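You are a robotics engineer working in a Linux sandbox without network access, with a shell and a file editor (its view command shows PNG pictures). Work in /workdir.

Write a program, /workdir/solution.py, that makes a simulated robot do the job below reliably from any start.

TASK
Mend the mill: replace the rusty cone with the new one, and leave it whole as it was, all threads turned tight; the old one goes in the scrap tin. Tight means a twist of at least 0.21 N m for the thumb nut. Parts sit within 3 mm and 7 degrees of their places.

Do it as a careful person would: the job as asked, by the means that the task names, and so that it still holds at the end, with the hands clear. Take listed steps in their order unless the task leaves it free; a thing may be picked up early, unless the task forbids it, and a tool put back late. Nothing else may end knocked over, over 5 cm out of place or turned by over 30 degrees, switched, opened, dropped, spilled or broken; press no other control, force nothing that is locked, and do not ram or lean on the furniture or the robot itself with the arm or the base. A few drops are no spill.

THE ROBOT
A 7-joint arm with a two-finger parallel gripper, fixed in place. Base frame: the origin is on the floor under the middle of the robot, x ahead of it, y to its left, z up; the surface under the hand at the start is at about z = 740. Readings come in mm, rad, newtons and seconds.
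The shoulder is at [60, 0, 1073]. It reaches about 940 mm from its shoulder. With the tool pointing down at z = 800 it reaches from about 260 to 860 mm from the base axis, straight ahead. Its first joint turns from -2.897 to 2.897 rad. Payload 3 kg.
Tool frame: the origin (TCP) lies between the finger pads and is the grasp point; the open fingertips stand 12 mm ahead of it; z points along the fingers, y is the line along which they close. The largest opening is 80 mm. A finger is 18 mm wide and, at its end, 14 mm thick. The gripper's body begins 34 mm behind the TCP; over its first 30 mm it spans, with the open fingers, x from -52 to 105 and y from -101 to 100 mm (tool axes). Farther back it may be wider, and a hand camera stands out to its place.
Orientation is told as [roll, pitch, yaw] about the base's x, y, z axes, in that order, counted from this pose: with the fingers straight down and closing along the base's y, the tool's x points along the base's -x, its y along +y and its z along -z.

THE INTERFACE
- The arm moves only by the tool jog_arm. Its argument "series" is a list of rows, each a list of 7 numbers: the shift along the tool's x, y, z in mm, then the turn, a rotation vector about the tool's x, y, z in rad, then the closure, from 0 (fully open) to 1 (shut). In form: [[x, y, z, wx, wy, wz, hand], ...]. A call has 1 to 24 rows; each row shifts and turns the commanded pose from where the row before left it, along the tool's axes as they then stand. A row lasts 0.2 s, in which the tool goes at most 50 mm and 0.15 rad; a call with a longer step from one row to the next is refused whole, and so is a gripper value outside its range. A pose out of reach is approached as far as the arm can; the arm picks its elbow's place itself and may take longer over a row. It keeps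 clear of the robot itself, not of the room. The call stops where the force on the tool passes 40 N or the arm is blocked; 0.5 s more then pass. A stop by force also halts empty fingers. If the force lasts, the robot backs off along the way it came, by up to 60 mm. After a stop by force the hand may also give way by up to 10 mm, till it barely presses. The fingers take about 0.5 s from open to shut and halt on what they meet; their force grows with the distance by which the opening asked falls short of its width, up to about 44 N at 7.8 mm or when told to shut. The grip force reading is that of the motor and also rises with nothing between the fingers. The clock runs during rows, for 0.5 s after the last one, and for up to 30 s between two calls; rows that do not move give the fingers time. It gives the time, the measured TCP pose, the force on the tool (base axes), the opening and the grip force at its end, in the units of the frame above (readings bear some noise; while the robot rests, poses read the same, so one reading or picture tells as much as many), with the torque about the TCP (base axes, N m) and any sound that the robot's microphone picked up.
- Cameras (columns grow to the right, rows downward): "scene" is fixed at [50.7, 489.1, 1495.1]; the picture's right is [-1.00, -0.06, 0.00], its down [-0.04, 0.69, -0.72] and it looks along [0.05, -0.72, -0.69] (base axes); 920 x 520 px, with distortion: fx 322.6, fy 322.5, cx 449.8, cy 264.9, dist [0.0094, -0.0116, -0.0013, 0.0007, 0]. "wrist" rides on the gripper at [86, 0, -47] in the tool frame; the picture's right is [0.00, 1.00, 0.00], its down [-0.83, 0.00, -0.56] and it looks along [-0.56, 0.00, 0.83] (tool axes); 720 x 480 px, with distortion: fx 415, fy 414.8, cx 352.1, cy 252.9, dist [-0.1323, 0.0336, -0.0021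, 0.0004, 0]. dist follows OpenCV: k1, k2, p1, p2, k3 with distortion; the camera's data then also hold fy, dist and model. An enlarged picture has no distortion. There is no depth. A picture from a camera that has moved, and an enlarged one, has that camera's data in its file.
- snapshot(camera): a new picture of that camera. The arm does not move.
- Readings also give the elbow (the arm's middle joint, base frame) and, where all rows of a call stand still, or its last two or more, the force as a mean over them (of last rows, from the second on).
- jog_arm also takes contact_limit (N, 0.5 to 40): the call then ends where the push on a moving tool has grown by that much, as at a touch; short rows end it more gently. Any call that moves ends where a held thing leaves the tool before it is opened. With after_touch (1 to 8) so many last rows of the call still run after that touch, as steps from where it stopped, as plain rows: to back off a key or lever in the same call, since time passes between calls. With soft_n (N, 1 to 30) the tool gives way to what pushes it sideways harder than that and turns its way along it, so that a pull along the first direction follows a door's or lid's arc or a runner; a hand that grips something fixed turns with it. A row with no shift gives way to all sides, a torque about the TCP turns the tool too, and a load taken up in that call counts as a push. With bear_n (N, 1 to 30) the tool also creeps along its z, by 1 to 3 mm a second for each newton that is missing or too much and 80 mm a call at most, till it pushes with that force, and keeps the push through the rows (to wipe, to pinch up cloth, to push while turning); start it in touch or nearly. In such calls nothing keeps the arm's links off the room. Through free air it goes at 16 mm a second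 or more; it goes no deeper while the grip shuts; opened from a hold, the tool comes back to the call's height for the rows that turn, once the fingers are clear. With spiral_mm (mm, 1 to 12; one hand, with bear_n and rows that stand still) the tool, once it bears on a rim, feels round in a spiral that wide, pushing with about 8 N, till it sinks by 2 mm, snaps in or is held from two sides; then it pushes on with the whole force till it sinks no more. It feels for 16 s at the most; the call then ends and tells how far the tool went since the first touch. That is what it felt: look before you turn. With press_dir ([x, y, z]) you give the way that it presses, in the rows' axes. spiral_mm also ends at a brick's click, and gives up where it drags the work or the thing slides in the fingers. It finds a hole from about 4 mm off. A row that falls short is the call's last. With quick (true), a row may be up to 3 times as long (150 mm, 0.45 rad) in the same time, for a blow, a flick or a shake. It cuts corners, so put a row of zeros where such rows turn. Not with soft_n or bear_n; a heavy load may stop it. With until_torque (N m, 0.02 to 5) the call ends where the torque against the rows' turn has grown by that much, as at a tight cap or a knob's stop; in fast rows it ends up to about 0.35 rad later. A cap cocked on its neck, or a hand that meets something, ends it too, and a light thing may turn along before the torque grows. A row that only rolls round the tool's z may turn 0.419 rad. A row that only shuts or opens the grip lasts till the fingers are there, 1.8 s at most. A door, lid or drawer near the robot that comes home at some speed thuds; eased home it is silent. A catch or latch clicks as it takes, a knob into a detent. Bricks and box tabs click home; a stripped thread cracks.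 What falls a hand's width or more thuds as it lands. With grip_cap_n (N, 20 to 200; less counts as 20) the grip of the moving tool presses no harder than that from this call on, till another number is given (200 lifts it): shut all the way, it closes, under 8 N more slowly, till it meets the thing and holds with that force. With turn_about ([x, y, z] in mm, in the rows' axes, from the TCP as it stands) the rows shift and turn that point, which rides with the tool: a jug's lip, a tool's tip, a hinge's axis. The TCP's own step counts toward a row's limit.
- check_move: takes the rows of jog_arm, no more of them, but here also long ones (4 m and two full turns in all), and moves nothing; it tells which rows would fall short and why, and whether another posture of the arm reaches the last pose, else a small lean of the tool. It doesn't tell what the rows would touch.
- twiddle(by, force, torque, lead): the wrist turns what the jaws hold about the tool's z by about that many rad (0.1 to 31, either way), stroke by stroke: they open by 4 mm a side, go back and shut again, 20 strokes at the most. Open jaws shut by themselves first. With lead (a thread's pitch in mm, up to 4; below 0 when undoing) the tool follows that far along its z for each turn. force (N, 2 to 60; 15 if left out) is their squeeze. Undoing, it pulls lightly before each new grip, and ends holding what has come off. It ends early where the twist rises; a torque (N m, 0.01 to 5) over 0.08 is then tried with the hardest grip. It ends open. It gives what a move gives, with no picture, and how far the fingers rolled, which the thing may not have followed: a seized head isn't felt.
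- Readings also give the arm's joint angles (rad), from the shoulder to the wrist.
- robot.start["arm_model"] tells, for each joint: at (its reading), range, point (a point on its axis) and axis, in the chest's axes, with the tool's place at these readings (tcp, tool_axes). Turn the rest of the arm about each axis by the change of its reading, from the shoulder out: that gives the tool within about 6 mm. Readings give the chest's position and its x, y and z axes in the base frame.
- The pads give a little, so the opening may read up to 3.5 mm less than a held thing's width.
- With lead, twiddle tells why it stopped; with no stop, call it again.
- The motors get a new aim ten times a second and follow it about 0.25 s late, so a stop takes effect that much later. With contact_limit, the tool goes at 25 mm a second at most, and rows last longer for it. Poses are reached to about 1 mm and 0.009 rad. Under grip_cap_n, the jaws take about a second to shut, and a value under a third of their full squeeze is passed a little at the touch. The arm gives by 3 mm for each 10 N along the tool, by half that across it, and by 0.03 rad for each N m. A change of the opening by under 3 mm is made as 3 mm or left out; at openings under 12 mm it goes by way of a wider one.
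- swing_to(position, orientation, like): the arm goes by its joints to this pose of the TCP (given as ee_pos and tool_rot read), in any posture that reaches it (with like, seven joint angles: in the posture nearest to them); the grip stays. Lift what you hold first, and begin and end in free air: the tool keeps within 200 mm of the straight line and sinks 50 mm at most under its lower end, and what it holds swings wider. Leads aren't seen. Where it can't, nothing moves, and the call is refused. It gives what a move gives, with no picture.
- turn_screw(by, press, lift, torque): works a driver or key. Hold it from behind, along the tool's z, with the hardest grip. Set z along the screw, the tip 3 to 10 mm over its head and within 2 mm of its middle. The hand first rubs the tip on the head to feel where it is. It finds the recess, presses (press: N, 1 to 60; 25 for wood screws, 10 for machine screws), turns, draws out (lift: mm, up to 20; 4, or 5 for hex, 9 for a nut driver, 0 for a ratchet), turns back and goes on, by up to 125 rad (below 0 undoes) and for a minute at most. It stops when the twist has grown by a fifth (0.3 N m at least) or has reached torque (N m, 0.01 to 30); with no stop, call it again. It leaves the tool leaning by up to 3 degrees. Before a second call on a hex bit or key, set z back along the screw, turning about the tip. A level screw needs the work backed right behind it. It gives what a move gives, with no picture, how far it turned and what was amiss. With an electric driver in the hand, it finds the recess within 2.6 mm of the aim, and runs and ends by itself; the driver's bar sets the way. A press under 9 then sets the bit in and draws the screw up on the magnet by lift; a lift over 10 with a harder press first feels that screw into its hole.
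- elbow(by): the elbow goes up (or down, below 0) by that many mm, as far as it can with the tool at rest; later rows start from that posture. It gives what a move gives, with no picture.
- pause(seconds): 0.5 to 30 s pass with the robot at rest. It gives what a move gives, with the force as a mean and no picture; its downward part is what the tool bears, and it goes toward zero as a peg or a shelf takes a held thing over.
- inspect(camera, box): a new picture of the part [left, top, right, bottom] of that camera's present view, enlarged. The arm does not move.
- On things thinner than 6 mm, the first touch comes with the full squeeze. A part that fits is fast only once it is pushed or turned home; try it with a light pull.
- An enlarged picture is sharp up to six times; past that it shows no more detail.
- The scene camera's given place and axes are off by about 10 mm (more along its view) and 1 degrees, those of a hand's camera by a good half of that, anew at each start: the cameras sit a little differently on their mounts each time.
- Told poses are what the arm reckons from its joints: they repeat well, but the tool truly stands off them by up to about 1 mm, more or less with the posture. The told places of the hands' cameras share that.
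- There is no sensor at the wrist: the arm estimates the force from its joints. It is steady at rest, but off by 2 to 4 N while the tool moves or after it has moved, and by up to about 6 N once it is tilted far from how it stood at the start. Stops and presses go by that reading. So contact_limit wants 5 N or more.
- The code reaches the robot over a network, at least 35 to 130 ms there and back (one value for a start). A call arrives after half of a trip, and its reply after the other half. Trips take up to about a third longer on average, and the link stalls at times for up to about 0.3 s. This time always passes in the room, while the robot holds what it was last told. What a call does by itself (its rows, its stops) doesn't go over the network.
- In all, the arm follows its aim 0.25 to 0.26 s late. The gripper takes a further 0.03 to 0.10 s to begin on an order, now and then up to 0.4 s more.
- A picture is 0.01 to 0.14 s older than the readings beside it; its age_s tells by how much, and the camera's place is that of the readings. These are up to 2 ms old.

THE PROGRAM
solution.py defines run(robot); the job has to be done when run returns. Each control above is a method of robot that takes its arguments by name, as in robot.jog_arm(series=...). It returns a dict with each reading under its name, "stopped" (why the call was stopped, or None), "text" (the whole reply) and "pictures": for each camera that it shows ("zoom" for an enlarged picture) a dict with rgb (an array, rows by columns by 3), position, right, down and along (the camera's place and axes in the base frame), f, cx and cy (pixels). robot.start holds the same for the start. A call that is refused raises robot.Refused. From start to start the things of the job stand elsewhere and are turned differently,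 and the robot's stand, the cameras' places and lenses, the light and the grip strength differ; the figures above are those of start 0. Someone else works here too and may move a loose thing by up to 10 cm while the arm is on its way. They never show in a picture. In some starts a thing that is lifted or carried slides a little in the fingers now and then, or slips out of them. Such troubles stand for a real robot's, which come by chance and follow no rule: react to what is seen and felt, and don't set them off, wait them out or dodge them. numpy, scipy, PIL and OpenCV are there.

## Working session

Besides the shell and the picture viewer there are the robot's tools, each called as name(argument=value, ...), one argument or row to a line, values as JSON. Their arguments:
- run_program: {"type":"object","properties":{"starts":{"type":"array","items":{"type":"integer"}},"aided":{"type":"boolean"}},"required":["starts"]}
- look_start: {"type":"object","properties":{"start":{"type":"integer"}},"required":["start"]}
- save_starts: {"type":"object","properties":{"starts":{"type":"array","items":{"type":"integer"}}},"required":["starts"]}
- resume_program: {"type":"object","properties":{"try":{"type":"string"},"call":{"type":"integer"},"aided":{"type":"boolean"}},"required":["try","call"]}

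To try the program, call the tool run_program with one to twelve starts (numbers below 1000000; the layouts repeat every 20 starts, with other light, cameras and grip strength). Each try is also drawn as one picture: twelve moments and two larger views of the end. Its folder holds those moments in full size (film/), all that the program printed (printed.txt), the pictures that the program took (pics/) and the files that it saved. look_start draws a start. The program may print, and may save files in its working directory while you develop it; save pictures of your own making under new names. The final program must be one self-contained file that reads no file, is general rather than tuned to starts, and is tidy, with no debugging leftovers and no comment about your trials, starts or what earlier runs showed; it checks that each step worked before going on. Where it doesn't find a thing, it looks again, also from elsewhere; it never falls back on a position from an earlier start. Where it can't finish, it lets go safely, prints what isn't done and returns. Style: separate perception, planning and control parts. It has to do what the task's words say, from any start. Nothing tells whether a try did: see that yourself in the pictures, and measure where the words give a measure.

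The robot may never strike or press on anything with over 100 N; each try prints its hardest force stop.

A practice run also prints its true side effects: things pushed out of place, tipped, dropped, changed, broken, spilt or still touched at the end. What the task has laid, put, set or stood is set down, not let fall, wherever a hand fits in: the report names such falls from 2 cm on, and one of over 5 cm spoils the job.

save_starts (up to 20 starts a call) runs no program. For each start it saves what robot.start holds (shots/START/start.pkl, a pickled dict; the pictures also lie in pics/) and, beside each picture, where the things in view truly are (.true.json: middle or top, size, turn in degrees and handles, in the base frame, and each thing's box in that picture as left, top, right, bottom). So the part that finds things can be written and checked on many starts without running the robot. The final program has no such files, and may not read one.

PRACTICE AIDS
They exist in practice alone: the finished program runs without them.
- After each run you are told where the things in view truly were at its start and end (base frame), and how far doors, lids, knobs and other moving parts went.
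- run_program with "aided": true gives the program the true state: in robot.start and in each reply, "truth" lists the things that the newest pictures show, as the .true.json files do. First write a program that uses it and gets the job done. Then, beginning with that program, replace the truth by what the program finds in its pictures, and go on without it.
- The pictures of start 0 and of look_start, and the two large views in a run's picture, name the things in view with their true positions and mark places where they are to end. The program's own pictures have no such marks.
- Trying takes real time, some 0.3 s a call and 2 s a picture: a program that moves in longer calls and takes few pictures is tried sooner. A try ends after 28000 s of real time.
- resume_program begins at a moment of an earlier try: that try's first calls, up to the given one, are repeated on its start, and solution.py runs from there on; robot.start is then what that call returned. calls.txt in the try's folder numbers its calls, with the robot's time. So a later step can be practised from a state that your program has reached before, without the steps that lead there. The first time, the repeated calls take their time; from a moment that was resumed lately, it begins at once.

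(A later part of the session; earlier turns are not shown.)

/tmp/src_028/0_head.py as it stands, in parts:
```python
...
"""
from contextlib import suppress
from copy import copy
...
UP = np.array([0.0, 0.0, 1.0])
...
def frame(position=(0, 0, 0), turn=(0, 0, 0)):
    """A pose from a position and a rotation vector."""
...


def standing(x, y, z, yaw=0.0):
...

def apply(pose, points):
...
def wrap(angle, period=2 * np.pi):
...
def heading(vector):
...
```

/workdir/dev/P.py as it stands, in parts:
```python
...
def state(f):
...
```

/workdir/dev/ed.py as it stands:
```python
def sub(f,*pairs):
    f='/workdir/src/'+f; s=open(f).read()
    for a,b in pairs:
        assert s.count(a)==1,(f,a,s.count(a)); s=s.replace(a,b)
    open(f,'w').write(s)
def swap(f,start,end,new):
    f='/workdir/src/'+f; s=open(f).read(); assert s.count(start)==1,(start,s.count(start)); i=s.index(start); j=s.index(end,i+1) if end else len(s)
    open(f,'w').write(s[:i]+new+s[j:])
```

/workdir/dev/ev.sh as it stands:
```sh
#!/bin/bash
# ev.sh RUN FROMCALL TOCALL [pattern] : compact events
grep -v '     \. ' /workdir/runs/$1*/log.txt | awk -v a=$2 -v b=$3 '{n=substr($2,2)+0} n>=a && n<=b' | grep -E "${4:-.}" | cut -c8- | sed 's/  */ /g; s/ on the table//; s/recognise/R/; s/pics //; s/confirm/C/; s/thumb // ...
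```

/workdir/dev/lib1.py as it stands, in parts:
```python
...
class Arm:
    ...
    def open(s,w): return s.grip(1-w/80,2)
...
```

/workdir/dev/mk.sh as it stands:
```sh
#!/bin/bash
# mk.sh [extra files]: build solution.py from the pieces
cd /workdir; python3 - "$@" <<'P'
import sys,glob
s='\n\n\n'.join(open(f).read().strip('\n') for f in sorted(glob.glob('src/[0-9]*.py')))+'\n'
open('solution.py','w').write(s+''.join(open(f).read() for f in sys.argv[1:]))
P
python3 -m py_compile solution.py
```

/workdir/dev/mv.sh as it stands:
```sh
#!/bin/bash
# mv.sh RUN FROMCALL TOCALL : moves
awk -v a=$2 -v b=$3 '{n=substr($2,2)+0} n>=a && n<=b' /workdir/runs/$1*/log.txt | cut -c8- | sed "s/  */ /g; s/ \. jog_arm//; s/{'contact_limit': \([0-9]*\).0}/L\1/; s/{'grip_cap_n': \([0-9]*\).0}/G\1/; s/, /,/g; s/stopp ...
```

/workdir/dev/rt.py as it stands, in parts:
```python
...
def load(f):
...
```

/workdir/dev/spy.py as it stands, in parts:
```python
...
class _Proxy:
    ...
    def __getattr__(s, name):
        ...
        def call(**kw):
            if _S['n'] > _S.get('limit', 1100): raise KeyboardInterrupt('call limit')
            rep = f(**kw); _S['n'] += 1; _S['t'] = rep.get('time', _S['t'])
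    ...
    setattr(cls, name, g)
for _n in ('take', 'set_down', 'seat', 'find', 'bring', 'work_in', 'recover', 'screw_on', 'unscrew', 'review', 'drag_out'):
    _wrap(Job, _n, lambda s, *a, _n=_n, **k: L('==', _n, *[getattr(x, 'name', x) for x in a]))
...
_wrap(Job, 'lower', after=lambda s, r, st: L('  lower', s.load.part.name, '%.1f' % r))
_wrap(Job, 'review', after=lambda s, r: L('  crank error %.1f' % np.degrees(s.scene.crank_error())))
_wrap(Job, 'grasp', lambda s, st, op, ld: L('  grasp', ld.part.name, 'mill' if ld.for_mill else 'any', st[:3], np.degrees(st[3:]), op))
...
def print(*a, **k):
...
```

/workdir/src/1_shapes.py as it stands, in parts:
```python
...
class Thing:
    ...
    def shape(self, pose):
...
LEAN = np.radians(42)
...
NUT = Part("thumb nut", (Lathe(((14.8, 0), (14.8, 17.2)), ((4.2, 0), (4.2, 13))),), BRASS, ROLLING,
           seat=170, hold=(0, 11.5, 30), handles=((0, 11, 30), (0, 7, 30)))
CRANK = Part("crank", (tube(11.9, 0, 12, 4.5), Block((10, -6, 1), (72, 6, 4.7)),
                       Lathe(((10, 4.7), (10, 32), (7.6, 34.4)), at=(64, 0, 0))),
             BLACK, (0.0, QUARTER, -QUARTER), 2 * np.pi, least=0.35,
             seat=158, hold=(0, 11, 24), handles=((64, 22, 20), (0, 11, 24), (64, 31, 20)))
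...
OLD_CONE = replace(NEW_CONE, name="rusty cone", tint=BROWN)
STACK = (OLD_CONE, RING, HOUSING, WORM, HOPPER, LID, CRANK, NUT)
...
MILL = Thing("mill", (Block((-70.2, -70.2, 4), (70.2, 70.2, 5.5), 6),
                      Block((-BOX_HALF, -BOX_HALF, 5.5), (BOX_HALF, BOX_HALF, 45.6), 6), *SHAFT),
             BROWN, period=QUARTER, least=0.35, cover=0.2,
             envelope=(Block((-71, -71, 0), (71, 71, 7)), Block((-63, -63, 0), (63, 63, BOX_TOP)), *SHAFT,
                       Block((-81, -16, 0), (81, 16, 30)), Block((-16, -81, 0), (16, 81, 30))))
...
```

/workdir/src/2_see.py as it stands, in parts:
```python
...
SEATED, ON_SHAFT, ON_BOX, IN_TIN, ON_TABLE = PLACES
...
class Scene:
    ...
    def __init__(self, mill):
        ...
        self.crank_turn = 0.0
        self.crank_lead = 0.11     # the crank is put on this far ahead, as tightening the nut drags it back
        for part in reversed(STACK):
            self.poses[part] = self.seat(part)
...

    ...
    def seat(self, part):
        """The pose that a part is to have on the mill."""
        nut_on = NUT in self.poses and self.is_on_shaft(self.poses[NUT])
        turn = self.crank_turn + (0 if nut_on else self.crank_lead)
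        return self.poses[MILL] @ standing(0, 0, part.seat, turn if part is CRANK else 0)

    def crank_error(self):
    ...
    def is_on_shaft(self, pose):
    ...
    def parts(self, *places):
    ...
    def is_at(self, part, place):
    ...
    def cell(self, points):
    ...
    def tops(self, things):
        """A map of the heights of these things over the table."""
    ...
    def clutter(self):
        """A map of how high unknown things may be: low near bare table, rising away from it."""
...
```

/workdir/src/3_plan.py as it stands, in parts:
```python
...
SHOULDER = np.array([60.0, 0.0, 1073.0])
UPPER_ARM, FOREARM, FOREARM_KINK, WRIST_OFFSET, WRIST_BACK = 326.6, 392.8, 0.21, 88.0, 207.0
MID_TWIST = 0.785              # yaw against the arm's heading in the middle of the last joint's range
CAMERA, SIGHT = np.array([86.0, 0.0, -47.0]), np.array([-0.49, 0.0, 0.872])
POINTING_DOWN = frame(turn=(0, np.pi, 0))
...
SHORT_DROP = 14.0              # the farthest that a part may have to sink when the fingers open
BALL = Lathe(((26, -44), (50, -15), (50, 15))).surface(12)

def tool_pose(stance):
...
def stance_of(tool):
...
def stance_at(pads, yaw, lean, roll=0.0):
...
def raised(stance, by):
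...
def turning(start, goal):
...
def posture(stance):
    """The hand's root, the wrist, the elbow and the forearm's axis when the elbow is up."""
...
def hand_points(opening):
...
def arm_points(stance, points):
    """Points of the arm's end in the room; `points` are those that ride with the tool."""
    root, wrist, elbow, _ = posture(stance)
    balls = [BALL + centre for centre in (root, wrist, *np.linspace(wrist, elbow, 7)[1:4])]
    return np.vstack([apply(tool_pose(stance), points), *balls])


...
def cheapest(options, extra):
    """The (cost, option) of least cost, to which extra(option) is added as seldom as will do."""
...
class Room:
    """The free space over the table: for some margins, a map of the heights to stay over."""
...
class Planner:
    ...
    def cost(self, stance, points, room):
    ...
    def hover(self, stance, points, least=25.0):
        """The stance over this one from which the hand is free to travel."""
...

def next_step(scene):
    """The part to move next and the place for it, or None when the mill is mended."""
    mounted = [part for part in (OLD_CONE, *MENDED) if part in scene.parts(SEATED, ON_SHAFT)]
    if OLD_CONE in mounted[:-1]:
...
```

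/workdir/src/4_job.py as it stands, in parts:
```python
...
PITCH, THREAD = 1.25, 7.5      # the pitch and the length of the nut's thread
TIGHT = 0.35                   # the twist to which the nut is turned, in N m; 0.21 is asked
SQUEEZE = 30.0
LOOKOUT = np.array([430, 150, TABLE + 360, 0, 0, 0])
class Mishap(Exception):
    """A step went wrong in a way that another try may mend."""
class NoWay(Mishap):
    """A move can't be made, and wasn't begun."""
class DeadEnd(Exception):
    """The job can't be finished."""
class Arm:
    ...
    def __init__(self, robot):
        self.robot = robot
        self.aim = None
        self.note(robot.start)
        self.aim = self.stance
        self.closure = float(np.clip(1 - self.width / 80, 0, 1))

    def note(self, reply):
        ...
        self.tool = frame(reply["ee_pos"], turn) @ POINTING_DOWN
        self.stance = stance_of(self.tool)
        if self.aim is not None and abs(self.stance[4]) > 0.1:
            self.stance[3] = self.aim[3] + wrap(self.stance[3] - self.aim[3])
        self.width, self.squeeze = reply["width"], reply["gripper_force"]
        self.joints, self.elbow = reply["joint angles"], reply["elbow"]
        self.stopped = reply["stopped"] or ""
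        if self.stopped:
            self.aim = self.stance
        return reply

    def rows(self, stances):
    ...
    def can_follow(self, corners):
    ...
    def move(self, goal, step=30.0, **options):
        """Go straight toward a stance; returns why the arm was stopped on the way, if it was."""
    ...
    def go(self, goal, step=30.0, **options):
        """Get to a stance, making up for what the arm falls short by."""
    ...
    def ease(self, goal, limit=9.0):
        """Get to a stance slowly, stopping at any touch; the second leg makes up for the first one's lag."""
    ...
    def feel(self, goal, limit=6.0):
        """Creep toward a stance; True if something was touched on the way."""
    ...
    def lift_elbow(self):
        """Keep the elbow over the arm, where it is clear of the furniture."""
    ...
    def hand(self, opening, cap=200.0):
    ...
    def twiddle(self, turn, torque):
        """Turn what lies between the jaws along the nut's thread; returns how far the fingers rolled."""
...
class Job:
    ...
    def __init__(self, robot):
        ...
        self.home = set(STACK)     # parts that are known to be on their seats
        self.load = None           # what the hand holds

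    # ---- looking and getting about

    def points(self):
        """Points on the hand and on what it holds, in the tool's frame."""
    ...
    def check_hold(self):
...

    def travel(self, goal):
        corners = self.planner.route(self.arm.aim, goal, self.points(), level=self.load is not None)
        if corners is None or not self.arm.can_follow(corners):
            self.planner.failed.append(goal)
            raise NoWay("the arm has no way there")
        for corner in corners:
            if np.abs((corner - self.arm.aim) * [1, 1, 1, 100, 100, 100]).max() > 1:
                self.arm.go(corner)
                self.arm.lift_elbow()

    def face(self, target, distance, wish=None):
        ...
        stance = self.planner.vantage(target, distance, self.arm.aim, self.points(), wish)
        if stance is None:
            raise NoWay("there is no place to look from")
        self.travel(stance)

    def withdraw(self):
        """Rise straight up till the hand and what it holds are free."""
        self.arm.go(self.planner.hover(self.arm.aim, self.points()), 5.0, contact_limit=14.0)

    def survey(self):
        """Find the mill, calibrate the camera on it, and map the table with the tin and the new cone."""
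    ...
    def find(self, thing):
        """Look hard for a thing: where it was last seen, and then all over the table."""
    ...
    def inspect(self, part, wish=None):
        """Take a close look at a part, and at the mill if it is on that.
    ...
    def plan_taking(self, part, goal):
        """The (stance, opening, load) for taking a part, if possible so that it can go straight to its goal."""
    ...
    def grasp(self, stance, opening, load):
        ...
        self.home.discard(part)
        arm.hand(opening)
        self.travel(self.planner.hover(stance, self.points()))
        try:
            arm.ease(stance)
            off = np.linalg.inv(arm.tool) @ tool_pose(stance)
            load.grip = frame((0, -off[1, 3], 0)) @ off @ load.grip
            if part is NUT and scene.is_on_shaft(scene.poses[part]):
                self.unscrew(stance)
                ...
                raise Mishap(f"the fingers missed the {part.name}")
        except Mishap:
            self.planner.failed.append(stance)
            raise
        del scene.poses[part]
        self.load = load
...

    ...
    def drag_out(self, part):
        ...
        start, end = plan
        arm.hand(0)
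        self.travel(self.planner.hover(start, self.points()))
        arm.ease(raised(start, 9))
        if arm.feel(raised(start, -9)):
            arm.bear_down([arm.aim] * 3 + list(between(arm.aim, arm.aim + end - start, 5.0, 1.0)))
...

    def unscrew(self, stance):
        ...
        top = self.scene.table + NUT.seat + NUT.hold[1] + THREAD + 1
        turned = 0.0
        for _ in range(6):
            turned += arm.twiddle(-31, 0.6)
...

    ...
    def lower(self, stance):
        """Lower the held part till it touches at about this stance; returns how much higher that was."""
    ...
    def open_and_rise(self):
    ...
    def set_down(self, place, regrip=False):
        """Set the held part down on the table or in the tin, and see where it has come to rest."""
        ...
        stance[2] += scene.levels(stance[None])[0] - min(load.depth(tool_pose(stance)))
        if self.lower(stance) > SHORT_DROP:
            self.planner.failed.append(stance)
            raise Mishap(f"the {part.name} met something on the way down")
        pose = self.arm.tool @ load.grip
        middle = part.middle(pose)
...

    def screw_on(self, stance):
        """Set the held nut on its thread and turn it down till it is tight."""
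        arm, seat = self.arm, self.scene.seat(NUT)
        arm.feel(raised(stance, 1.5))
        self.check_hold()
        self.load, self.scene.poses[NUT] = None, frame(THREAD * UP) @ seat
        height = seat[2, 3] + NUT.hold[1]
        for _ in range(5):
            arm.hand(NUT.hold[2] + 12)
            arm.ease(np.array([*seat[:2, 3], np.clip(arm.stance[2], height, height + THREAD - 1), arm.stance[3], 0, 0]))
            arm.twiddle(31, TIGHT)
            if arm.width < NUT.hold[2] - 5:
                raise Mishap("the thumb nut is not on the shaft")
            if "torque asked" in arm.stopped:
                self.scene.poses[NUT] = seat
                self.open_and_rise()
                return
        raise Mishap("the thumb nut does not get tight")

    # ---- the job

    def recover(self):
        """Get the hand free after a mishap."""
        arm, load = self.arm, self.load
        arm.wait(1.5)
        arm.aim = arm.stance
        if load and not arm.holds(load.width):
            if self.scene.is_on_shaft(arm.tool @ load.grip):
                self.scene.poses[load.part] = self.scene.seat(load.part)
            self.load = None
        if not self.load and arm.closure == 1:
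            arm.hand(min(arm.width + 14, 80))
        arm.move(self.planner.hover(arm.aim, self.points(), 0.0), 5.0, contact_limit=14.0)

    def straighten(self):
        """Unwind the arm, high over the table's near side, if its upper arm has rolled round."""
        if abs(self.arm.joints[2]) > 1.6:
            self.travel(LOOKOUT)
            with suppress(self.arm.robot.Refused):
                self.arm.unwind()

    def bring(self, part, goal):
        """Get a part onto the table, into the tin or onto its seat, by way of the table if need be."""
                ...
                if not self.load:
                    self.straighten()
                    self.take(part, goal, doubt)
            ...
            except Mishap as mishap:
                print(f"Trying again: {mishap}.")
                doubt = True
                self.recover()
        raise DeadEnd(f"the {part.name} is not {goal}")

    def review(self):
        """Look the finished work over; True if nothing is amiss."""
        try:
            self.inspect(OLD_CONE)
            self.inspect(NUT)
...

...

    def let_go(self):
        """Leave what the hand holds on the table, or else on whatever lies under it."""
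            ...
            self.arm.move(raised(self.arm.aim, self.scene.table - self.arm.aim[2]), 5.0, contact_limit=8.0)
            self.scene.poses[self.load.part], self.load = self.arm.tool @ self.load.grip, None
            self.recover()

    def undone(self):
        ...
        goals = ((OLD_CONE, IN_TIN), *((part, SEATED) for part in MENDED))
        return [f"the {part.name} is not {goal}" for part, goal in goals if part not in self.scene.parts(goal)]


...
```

```bash
cd /workdir; W=150 dev/ev.sh 032_start23 231 330 'PRINT|R |grasp|C ' | head -14; n=$(grep -m1 "was blocked" runs/032_start23/log.txt | awk '{print substr($2,2)}'); W=200 dev/mv.sh 032_start23 $((n-5)) $((n+2)); ls runs/032_start23/film | head -20; cat > /tmp/t.py <<'E'
import sys; sys.path.insert(0,'/workdir/dev')
from P import *
sc,_=state('/workdir/runs/032_start23/state219.pkl')
h=np.maximum(sc.clutter(),sc.tops(sc.poses)); im=cv2.applyColorMap(np.clip(h*2,0,255).astype(np.uint8),cv2.COLORMAP_VIRIDIS)
s=np.array([771,-102.6,755.7,np.radians(-120),LEAN,0]); p=arm_points(s,hand_points(58)); lo=p[p[:,2]<860]
im[sc.cell(lo)]=(0,0,255); im=im[::-1,::-1]
f=sorted(glob.glob('/workdir/runs/032_start23/film/*'))[-1]; a=cv2.imread(f); a=cv2.resize(a,(int(a.shape[1]*641/a.shape[0]),641))
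cv2.imwrite('/workdir/v/a.png',np.hstack([im,a]))
E
python3 /tmp/t.py
```

```text
#260 grasp new cone mill [714.3 -82.1 755.7] [60. 42. 0.] 58
#263 PRINT the arm was stopped in row 14: the arm was blocked (forearm on something outside); the commanded pose is now the measured one.
#279 grasp new cone mill [714.2 -82.1 755.7] [60. 42. 0.] 58
#282 PRINT the arm was stopped in row 14: the arm was blocked; the commanded pose is now the measured one.
#298 grasp new cone mill [714.1 -82.1 755.7] [60. 42. 0.] 58
#301 PRINT the arm was stopped in row 14: the arm was blocked; the commanded pose is now the measured one.
#317 grasp new cone mill [714. -82.1 755.7] [60. 42. 0.] 58
#320 PRINT the arm was stopped in row 14: the arm was blocked (forearm on something outside); the commanded pose is now the measured one.
#259 14 [714.2,-86.3,896.0] [-0.002,-0.002,2.492] F [0.2,-1.1,-0.4] w 57.9 g 0.1 q3 0.5 elb 1292
#260 recognise new cone True pics 34 4 spot [697.2 -73. 751.8] true [714.0,-83.0,752.0] 0 -158.0 sup [42. 58. 62. 53.] on the table err [ 0.3 0.9 -0.3] tilt 0/0 yaw -158.0/0
#260 grasp new cone mill [714.3 -82.1 755.7] [60. 42. 0.] 58
#261 2 G200 [714.1,-86.2,896.0] [-0.002,-0.002,2.491] F [0.3,-1.2,-0.4] w 57.9 g 0.1 q3 0.5 elb 1292
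#263 14 [715.9,-81.7,792.3] [-0.002,0.711,1.087] F [0.7,-3.2,0.3] w 57.9 g 0.0 row 14: the arm was blocked (forearm on something outside); the commanded pose is now the measured one q3 -0.1 elb 1191
#263 PRINT Trying again: the arm was row 14: the arm was blocked (forearm on something outside); the commanded pose is now the measured one.
#263 == recover
#264 . pause 0 {'seconds': 1.5} [715.8,-81.8,792.2] [0.0,0.71,1.089] F [0.7,-3.2,0.4] w 57.9 g 0.0 q3 -0.1 elb 1191
#265 2 L14 [715.8,-81.8,792.2] [0.0,0.71,1.089] F [0.7,-3.2,0.4] w 57.9 g 0.1 q3 -0.1 elb 1191
#265 == take new cone seated True
#265 == find new cone
00_0s.png
01_26s.png
02_74s.png
03_279s.png
04_328s.png
05_386s.png
06_478s.png
07_563s.png
08_661s.png
09_772s.png
10_951s.png
11_1110s.png
```

View /workdir/v/a.png

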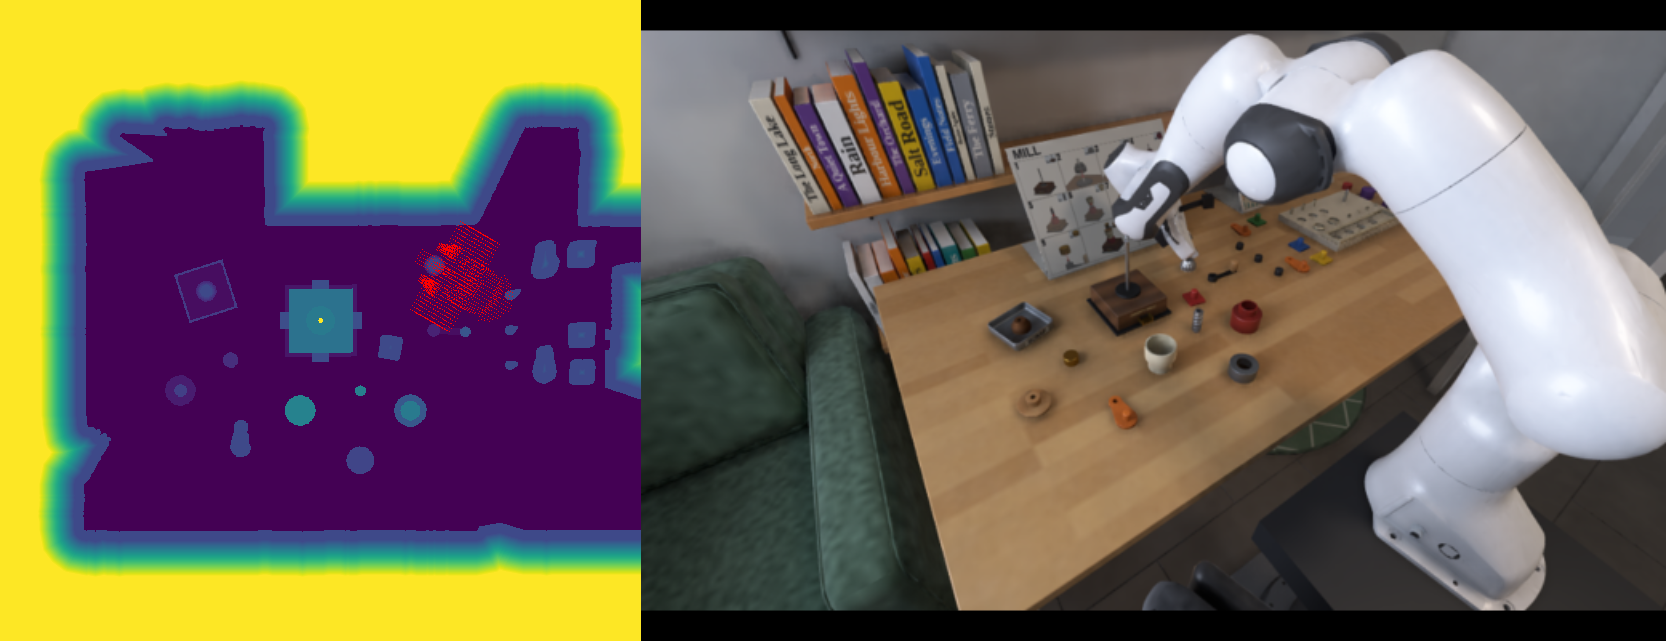

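```bash
cd /workdir; cat > /tmp/t.py <<'E'
import sys; sys.path.insert(0,'/workdir/dev')
from P import *
st=pickle.load(open('/workdir/shots/0/start.pkl','rb')); am=st['arm_model']
print(am)
t=frame([715.9,-81.7,792.3],Rotation.from_euler('xyz',[-0.002,0.711,1.087]).as_rotvec())@POINTING_DOWN; s=stance_of(t)
root,wrist,elbow,axis=posture(s); along=t[:3,2]; n=np.cross(axis,along); n/=np.linalg.norm(n)
print(root,wrist,elbow,'n',n); tip=np.array([660,125,923.])
u=np.cross(n,axis); print('tip in link5 (n, axis, u):',(tip-wrist)@n,(tip-wrist)@axis,(tip-wrist)@u)
E
python3 /tmp/t.py
```

```text
{'at': [-0.03246, -0.53599, -0.02356, 2.59024, -0.01309, 1.08717, -0.04625], 'range': [[-2.86234, 2.86234], [-1.72788, 1.72788], [-2.86234, 2.86234], [0.10472, 3.03687], [-2.86234, 2.86234], [-0.57596, 3.12414], [-3.64774, 2.07694]], 'point': [[60.0, 0.0, 0.0], [60.0, 0.0, 0.0], [-101.3, 5.3, 271.7], [-30.5, 1.0, 313.8], [347.4, -17.7, 208.3], [347.4, -17.7, 208.3], [435.3, -21.8, 101.3]], 'axis': [[0.0, 0.0, 1.0], [0.0325, 0.9995, 0.0], [-0.5104, 0.0166, 0.8598], [0.0528, 0.9985, 0.012], [0.8843, -0.0411, -0.465], [0.0467, 0.9989, 0.0005], [0.0, 0.0005, -1.0]], 'slides': [False, False, False, False, False, False, False], 'tcp': [435.3, -21.7, 1.3], 'tool_axes': [[-1.0, 0.0005, 0.0001], [0.0005, 1.0, 0.0005], [0.0, 0.0005, -1.0]]}
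[778.37  38.08 949.15] [703.32  21.22 991.91] [ 364.58   10.05 1190.45] n [-0.42  0.79 -0.44]
tip in link5 (n, axis, u): 130.78817871178848 17.006443671671224 0.5972592860180966
```

```bash
cd /workdir/dev; cat > /tmp/e.py <<'E'
import sys; sys.path.insert(0,'/workdir/dev')
from ed import *
sub('2_see.py',
('''        self.crank_lead = 0.11     # the crank is put on this far ahead, as tightening the nut drags it back
''',''),
('''        nut_on = NUT in self.poses and self.is_on_shaft(self.poses[NUT])
        turn = self.crank_turn + (0 if nut_on else self.crank_lead)
        return self.poses[MILL] @ standing(0, 0, part.seat, turn if part is CRANK else 0)
''','''        return self.poses[MILL] @ standing(0, 0, part.seat, self.crank_turn if part is CRANK else 0)
'''),
('''        for part in reversed(STACK):''','''        for part in STACK:'''))
sub('3_plan.py',
('''    root, wrist, elbow, _ = posture(stance)
    balls = [BALL + centre for centre in (root, wrist, *np.linspace(wrist, elbow, 7)[1:4])]
    return np.vstack([apply(tool_pose(stance), points), *balls])
''','''    root, wrist, elbow, axis = posture(stance)
    tool = tool_pose(stance)
    side = np.cross(axis, tool[:3, 2])
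    bulge = wrist + BULGE * side / np.linalg.norm(side)
    centres = (root, *np.linspace(wrist, elbow, 7)[:4], *np.linspace(bulge, elbow, 7)[:3])
    return np.vstack([apply(tool, points), *(BALL + centre for centre in centres)])
'''),
('''MID_TWIST = ''','''BULGE = 85.0                   # the forearm's end stands out this far to one side of the wrist
MID_TWIST = '''),
('''BALL = Lathe''','''CRANK_LEAD = 0.035             # the nut's last turn drags the crank back by about this much
BALL = Lathe'''),
('''

def next_step(scene):''','''
    def straightening(self, current):
        """The best stance in which the closing jaws bring the crank's knob to its place, or None."""
        scene = self.scene
        room = Room(scene, [MILL, *scene.parts(SEATED, ON_SHAFT)])
        crank = scene.seat(CRANK) @ frame(turn=(0, 0, CRANK_LEAD))
        stances = [stance_at(apply(crank, (64, 0, 27)), heading(crank[:, 0]) + turn, 0) for turn in (0, np.pi)]
        return cheapest([(turning(current, stance), stance) for stance in stances],
                        lambda stance: self.cost(stance, hand_points(64), room))[1]


def next_step(scene):'''))
sub('4_job.py',
('''TIGHT = 0.35                   # the twist to which the nut is turned, in N m; 0.21 is asked
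''','''SNUG, TIGHT = 0.08, 0.35       # the twists to which the nut is turned, in N m; 0.21 is asked
'''),
('''        self.aim = None
        self.note(robot.start)
''','''        self.aim = stance_at(robot.start["ee_pos"], 0, 0)
        self.note(robot.start)
'''),
('''        self.stance = stance_of(self.tool)
        if self.aim is not None and abs(self.stance[4]) > 0.1:
            self.stance[3] = self.aim[3] + wrap(self.stance[3] - self.aim[3])
        self.width, self.squeeze = reply["width"], reply["gripper_force"]
        self.joints, self.elbow = reply["joint angles"], reply["elbow"]
''','''        self.joints, self.elbow = reply["joint angles"], reply["elbow"]
        self.stance = stance_of(self.tool)
        winding = self.aim[3] if abs(self.stance[4]) > 0.1 else heading(self.stance[:3] - SHOULDER) - self.joints[6]
        self.stance[3] = winding + wrap(self.stance[3] - winding)
        self.width, self.squeeze = reply["width"], reply["gripper_force"]
'''),
('''        self.load = None           # what the hand holds
''','''        self.load = None           # what the hand holds
        self.tight = True          # whether the nut is tight
'''),
('''        if corners is None or not self.arm.can_follow(corners):
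            self.planner.failed.append(goal)
            raise NoWay("the arm has no way there")
        for corner in corners:
            if np.abs((corner - self.arm.aim) * [1, 1, 1, 100, 100, 100]).max() > 1:
                self.arm.go(corner)
                self.arm.lift_elbow()
''','''        with self.attempt(goal):
            if corners is None or not self.arm.can_follow(corners):
                raise NoWay("the arm has no way there")
            for corner in corners:
                if np.abs((corner - self.arm.aim) * [1, 1, 1, 100, 100, 100]).max() > 1:
                    self.arm.go(corner)
                    self.arm.lift_elbow()

    def reach(self, stance, opening):
        """Bring the hand, opened so far, down to a stance from above."""
        self.arm.hand(opening)
        self.travel(self.planner.hover(stance, self.points()))
        with self.attempt(stance):
            self.arm.ease(stance)
'''),
('''    def travel(self, goal):
''','''    @contextmanager
    def attempt(self, stance):
        """Have the planner shun a stance if what is tried there goes wrong."""
        try:
            yield
        except Mishap:
            self.planner.failed.append(stance)
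            raise

    def travel(self, goal):
'''),
('''        arm.hand(opening)
        self.travel(self.planner.hover(stance, self.points()))
        try:
            arm.ease(stance)
            off = np.linalg.inv(arm.tool) @ tool_pose(stance)
            load.grip = frame((0, -off[1, 3], 0)) @ off @ load.grip
            if part''','''        self.reach(stance, opening)
        off = np.linalg.inv(arm.tool) @ tool_pose(stance)
        load.grip = frame((0, -off[1, 3], 0)) @ off @ load.grip
        with self.attempt(stance):
            if part'''),
('''        except Mishap:
            self.planner.failed.append(stance)
            raise
        del scene.poses[part]''','''        del scene.poses[part]'''),
('''        arm.hand(0)
        self.travel(self.planner.hover(start, self.points()))
        arm.ease(raised(start, 9))
''','''        self.reach(raised(start, 9), 0)
'''),
('''        turned = 0.0
        for _ in range(6):''','''        turned, self.tight = 0.0, False
        for _ in range(6):'''),
('''        if self.lower(stance) > SHORT_DROP:
            self.planner.failed.append(stance)
            raise Mishap(f"the {part.name} met something on the way down")
''','''        with self.attempt(stance):
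            if self.lower(stance) > SHORT_DROP:
                raise Mishap(f"the {part.name} met something on the way down")
'''),
('''        arm.move(self.planner.hover(arm.aim, self.points(), 0.0), 5.0, contact_limit=14.0)
''','''        least = np.clip(self.scene.table + 280 - arm.aim[2], 0, 25)
        arm.move(self.planner.hover(arm.aim, self.points(), least), 5.0, contact_limit=14.0)
'''),
('''    def straighten(self):''','''    def untwist(self):'''),
('''                    self.straighten()''','''                    self.untwist()'''),
('''        return [f"the {part.name} is not {goal}" for part, goal in goals if part not in self.scene.parts(goal)]
''','''        amiss = [f"the {part.name} is not {goal}" for part, goal in goals if part not in self.scene.parts(goal)]
        return amiss if self.tight else [*amiss, "the thumb nut is not tight"]
'''))
swap('4_job.py','    def screw_on(self, stance):','    # ---- the job','''    def screw_on(self, stance):
        """Set the held nut on its thread and run it down till it is snug."""
        self.arm.feel(raised(stance, 1.5))
        self.check_hold()
        self.load, self.scene.poses[NUT] = None, frame(THREAD * UP) @ self.scene.seat(NUT)
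        self.turn_nut(SNUG)

    def turn_nut(self, torque):
        """Turn the nut, which lies between the jaws, down its thread till the twist has grown to this."""
        arm, seat = self.arm, self.scene.seat(NUT)
        height = seat[2, 3] + NUT.hold[1]
        for _ in range(5):
            arm.hand(NUT.hold[2] + 12)
            arm.ease(np.array([*seat[:2, 3], np.clip(arm.stance[2], height, height + THREAD - 1), arm.stance[3], 0, 0]))
            arm.twiddle(31, torque)
            if arm.width < NUT.hold[2] - 5:
                raise Mishap("the fingers missed the thumb nut")
            if "torque asked" in arm.stopped:
                self.scene.poses[NUT] = seat
                self.open_and_rise()
                return
        raise Mishap("the thumb nut does not get tight")

    def straighten_crank(self):
        """Close the jaws on the crank's knob where it belongs, as the nut drags the crank round."""
        stance = self.planner.straightening(self.arm.aim)
        if stance is not None:
            self.reach(stance, 64)
            self.arm.hand(0, 20.0)
            self.open_and_rise()

    def tighten(self):
        """Give the snug nut its full twist."""
        self.inspect(NUT)
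        plan = self.plan_taking(NUT, SEATED) if self.scene.is_at(NUT, SEATED) else None
        if plan is None:
            raise Mishap("the thumb nut can't be tightened")
        self.reach(*plan[:2])
        self.turn_nut(TIGHT)
        self.tight = True

''')
swap('4_job.py','    def review(self):','    def let_go(self):','''    def finish(self):
        """Straighten the crank, tighten the nut and look the work over; True if nothing is amiss."""
        try:
            if not self.tight:
                with suppress(NoWay):
                    self.straighten_crank()
                self.tighten()
            self.inspect(OLD_CONE)
            self.inspect(NUT)
            self.find(CRANK)
        except Mishap as mishap:
            self.recover(mishap)
            return False
        return next_step(self.scene) is None

    def mend(self):
        for _ in range(4):
            for _ in range(3 * len(STACK)):
                if step := next_step(self.scene):
                    self.bring(*step)
            if next_step(self.scene) is None and self.finish():
                return
        raise DeadEnd("the finished mill does not pass its check")

''')
sub('4_job.py',
('''    def recover(self):
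        """Get the hand free after a mishap."""
        arm, load = self.arm, self.load
''','''    def recover(self, mishap):
        """Get the hand free after a mishap."""
        print(f"Mishap: {mishap}.")
        self.free_hand()

    def free_hand(self):
        """Note whether the load is lost, open empty fingers, and rise."""
        arm, load = self.arm, self.load
'''),
('''                print(f"Trying again: {mishap}.")
                doubt = True
                self.recover()
''','''                doubt = True
                self.recover(mishap)
'''),
('''        self.recover()
        try:
            if self.load:
                self.set_down(ON_TABLE)
        except (Mishap, DeadEnd):
            self.recover()
''','''        self.free_hand()
        try:
            if self.load:
                self.set_down(ON_TABLE)
        except (Mishap, DeadEnd) as mishap:
            self.recover(mishap)
'''),
('''self.load.grip, None
            self.recover()''','''self.load.grip, None
            self.free_hand()'''))
sub('0_head.py',('from contextlib import suppress','from contextlib import contextmanager, suppress'))
E
python3 /tmp/e.py; sed -i "s/'review', 'drag_out')/'finish', 'drag_out', 'tighten', 'straighten_crank')/; s/_wrap(Job, 'review', after/_wrap(Job, 'finish', after/; s/'recover', /'free_hand', /" spy.py; sed -i 's/Trying again: /Mishap: /' ev.sh; cd ..; dev/mk.sh dev/spy.py; grep -n "recover\|\.straighten\b" src/4_job.py; cd dev; timeout 500 python3 mc.py 300 | head -12
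```

```text
574:    def recover(self, mishap):
617:                self.recover(mishap)
631:            self.recover(mishap)
651:            self.recover(mishap)
Counter({'ok': 290, 'none drag-ok': 7, 'none nodrag': 3}) time [0.46 3.07 7.38]
none drag-ok crank 90 on the table [  19. -185.    0.] 028_start18 33
none nodrag new cone 0 on the box [44. 32. 48.] 028_start15 38
none nodrag new cone 121 on the box [-47.  54.  48.] 028_start13 117
none drag-ok crank -90 on the table [-126.  -37.    0.] 028_start16 153
none drag-ok crank -90 on the table [-46. 186.   0.] 028_start14 198
none drag-ok new cone 90 on the table [  10. -128.    0.] 028_start19 207
none nodrag thumb nut 90 on the box [-14. -53.  48.] 028_start16 221
none drag-ok crank 90 on the table [-134.  -19.    0.] 028_start15 222
none drag-ok lid 141 on the table [  44. -111.    0.] 028_start10 266
none drag-ok thumb nut 90 on the table [-39.  86.   0.] 028_start18 298
```

```bash
cd /workdir/dev; cat > /tmp/e.py <<'E'
import sys; sys.path.insert(0,'/workdir/dev')
from ed import *
sub('4_job.py',
('''        if stance is not None:
            self.reach(stance, 64)
            self.arm.hand(0, 20.0)
            self.open_and_rise()
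''','''        if stance is None:
            return
        try:
            self.reach(stance, 64)
            self.arm.hand(0, 20.0)
            self.open_and_rise()
        except Mishap as mishap:
            self.recover(mishap)
'''),
('''                with suppress(NoWay):
                    self.straighten_crank()
''','''                self.straighten_crank()
'''))
E
python3 /tmp/e.py; sed -i "s/_S.get('limit', 1100)/_S.get('limit', 900)/" spy.py; cd ..; dev/mk.sh dev/spy.py
```

```text
(no output)
```

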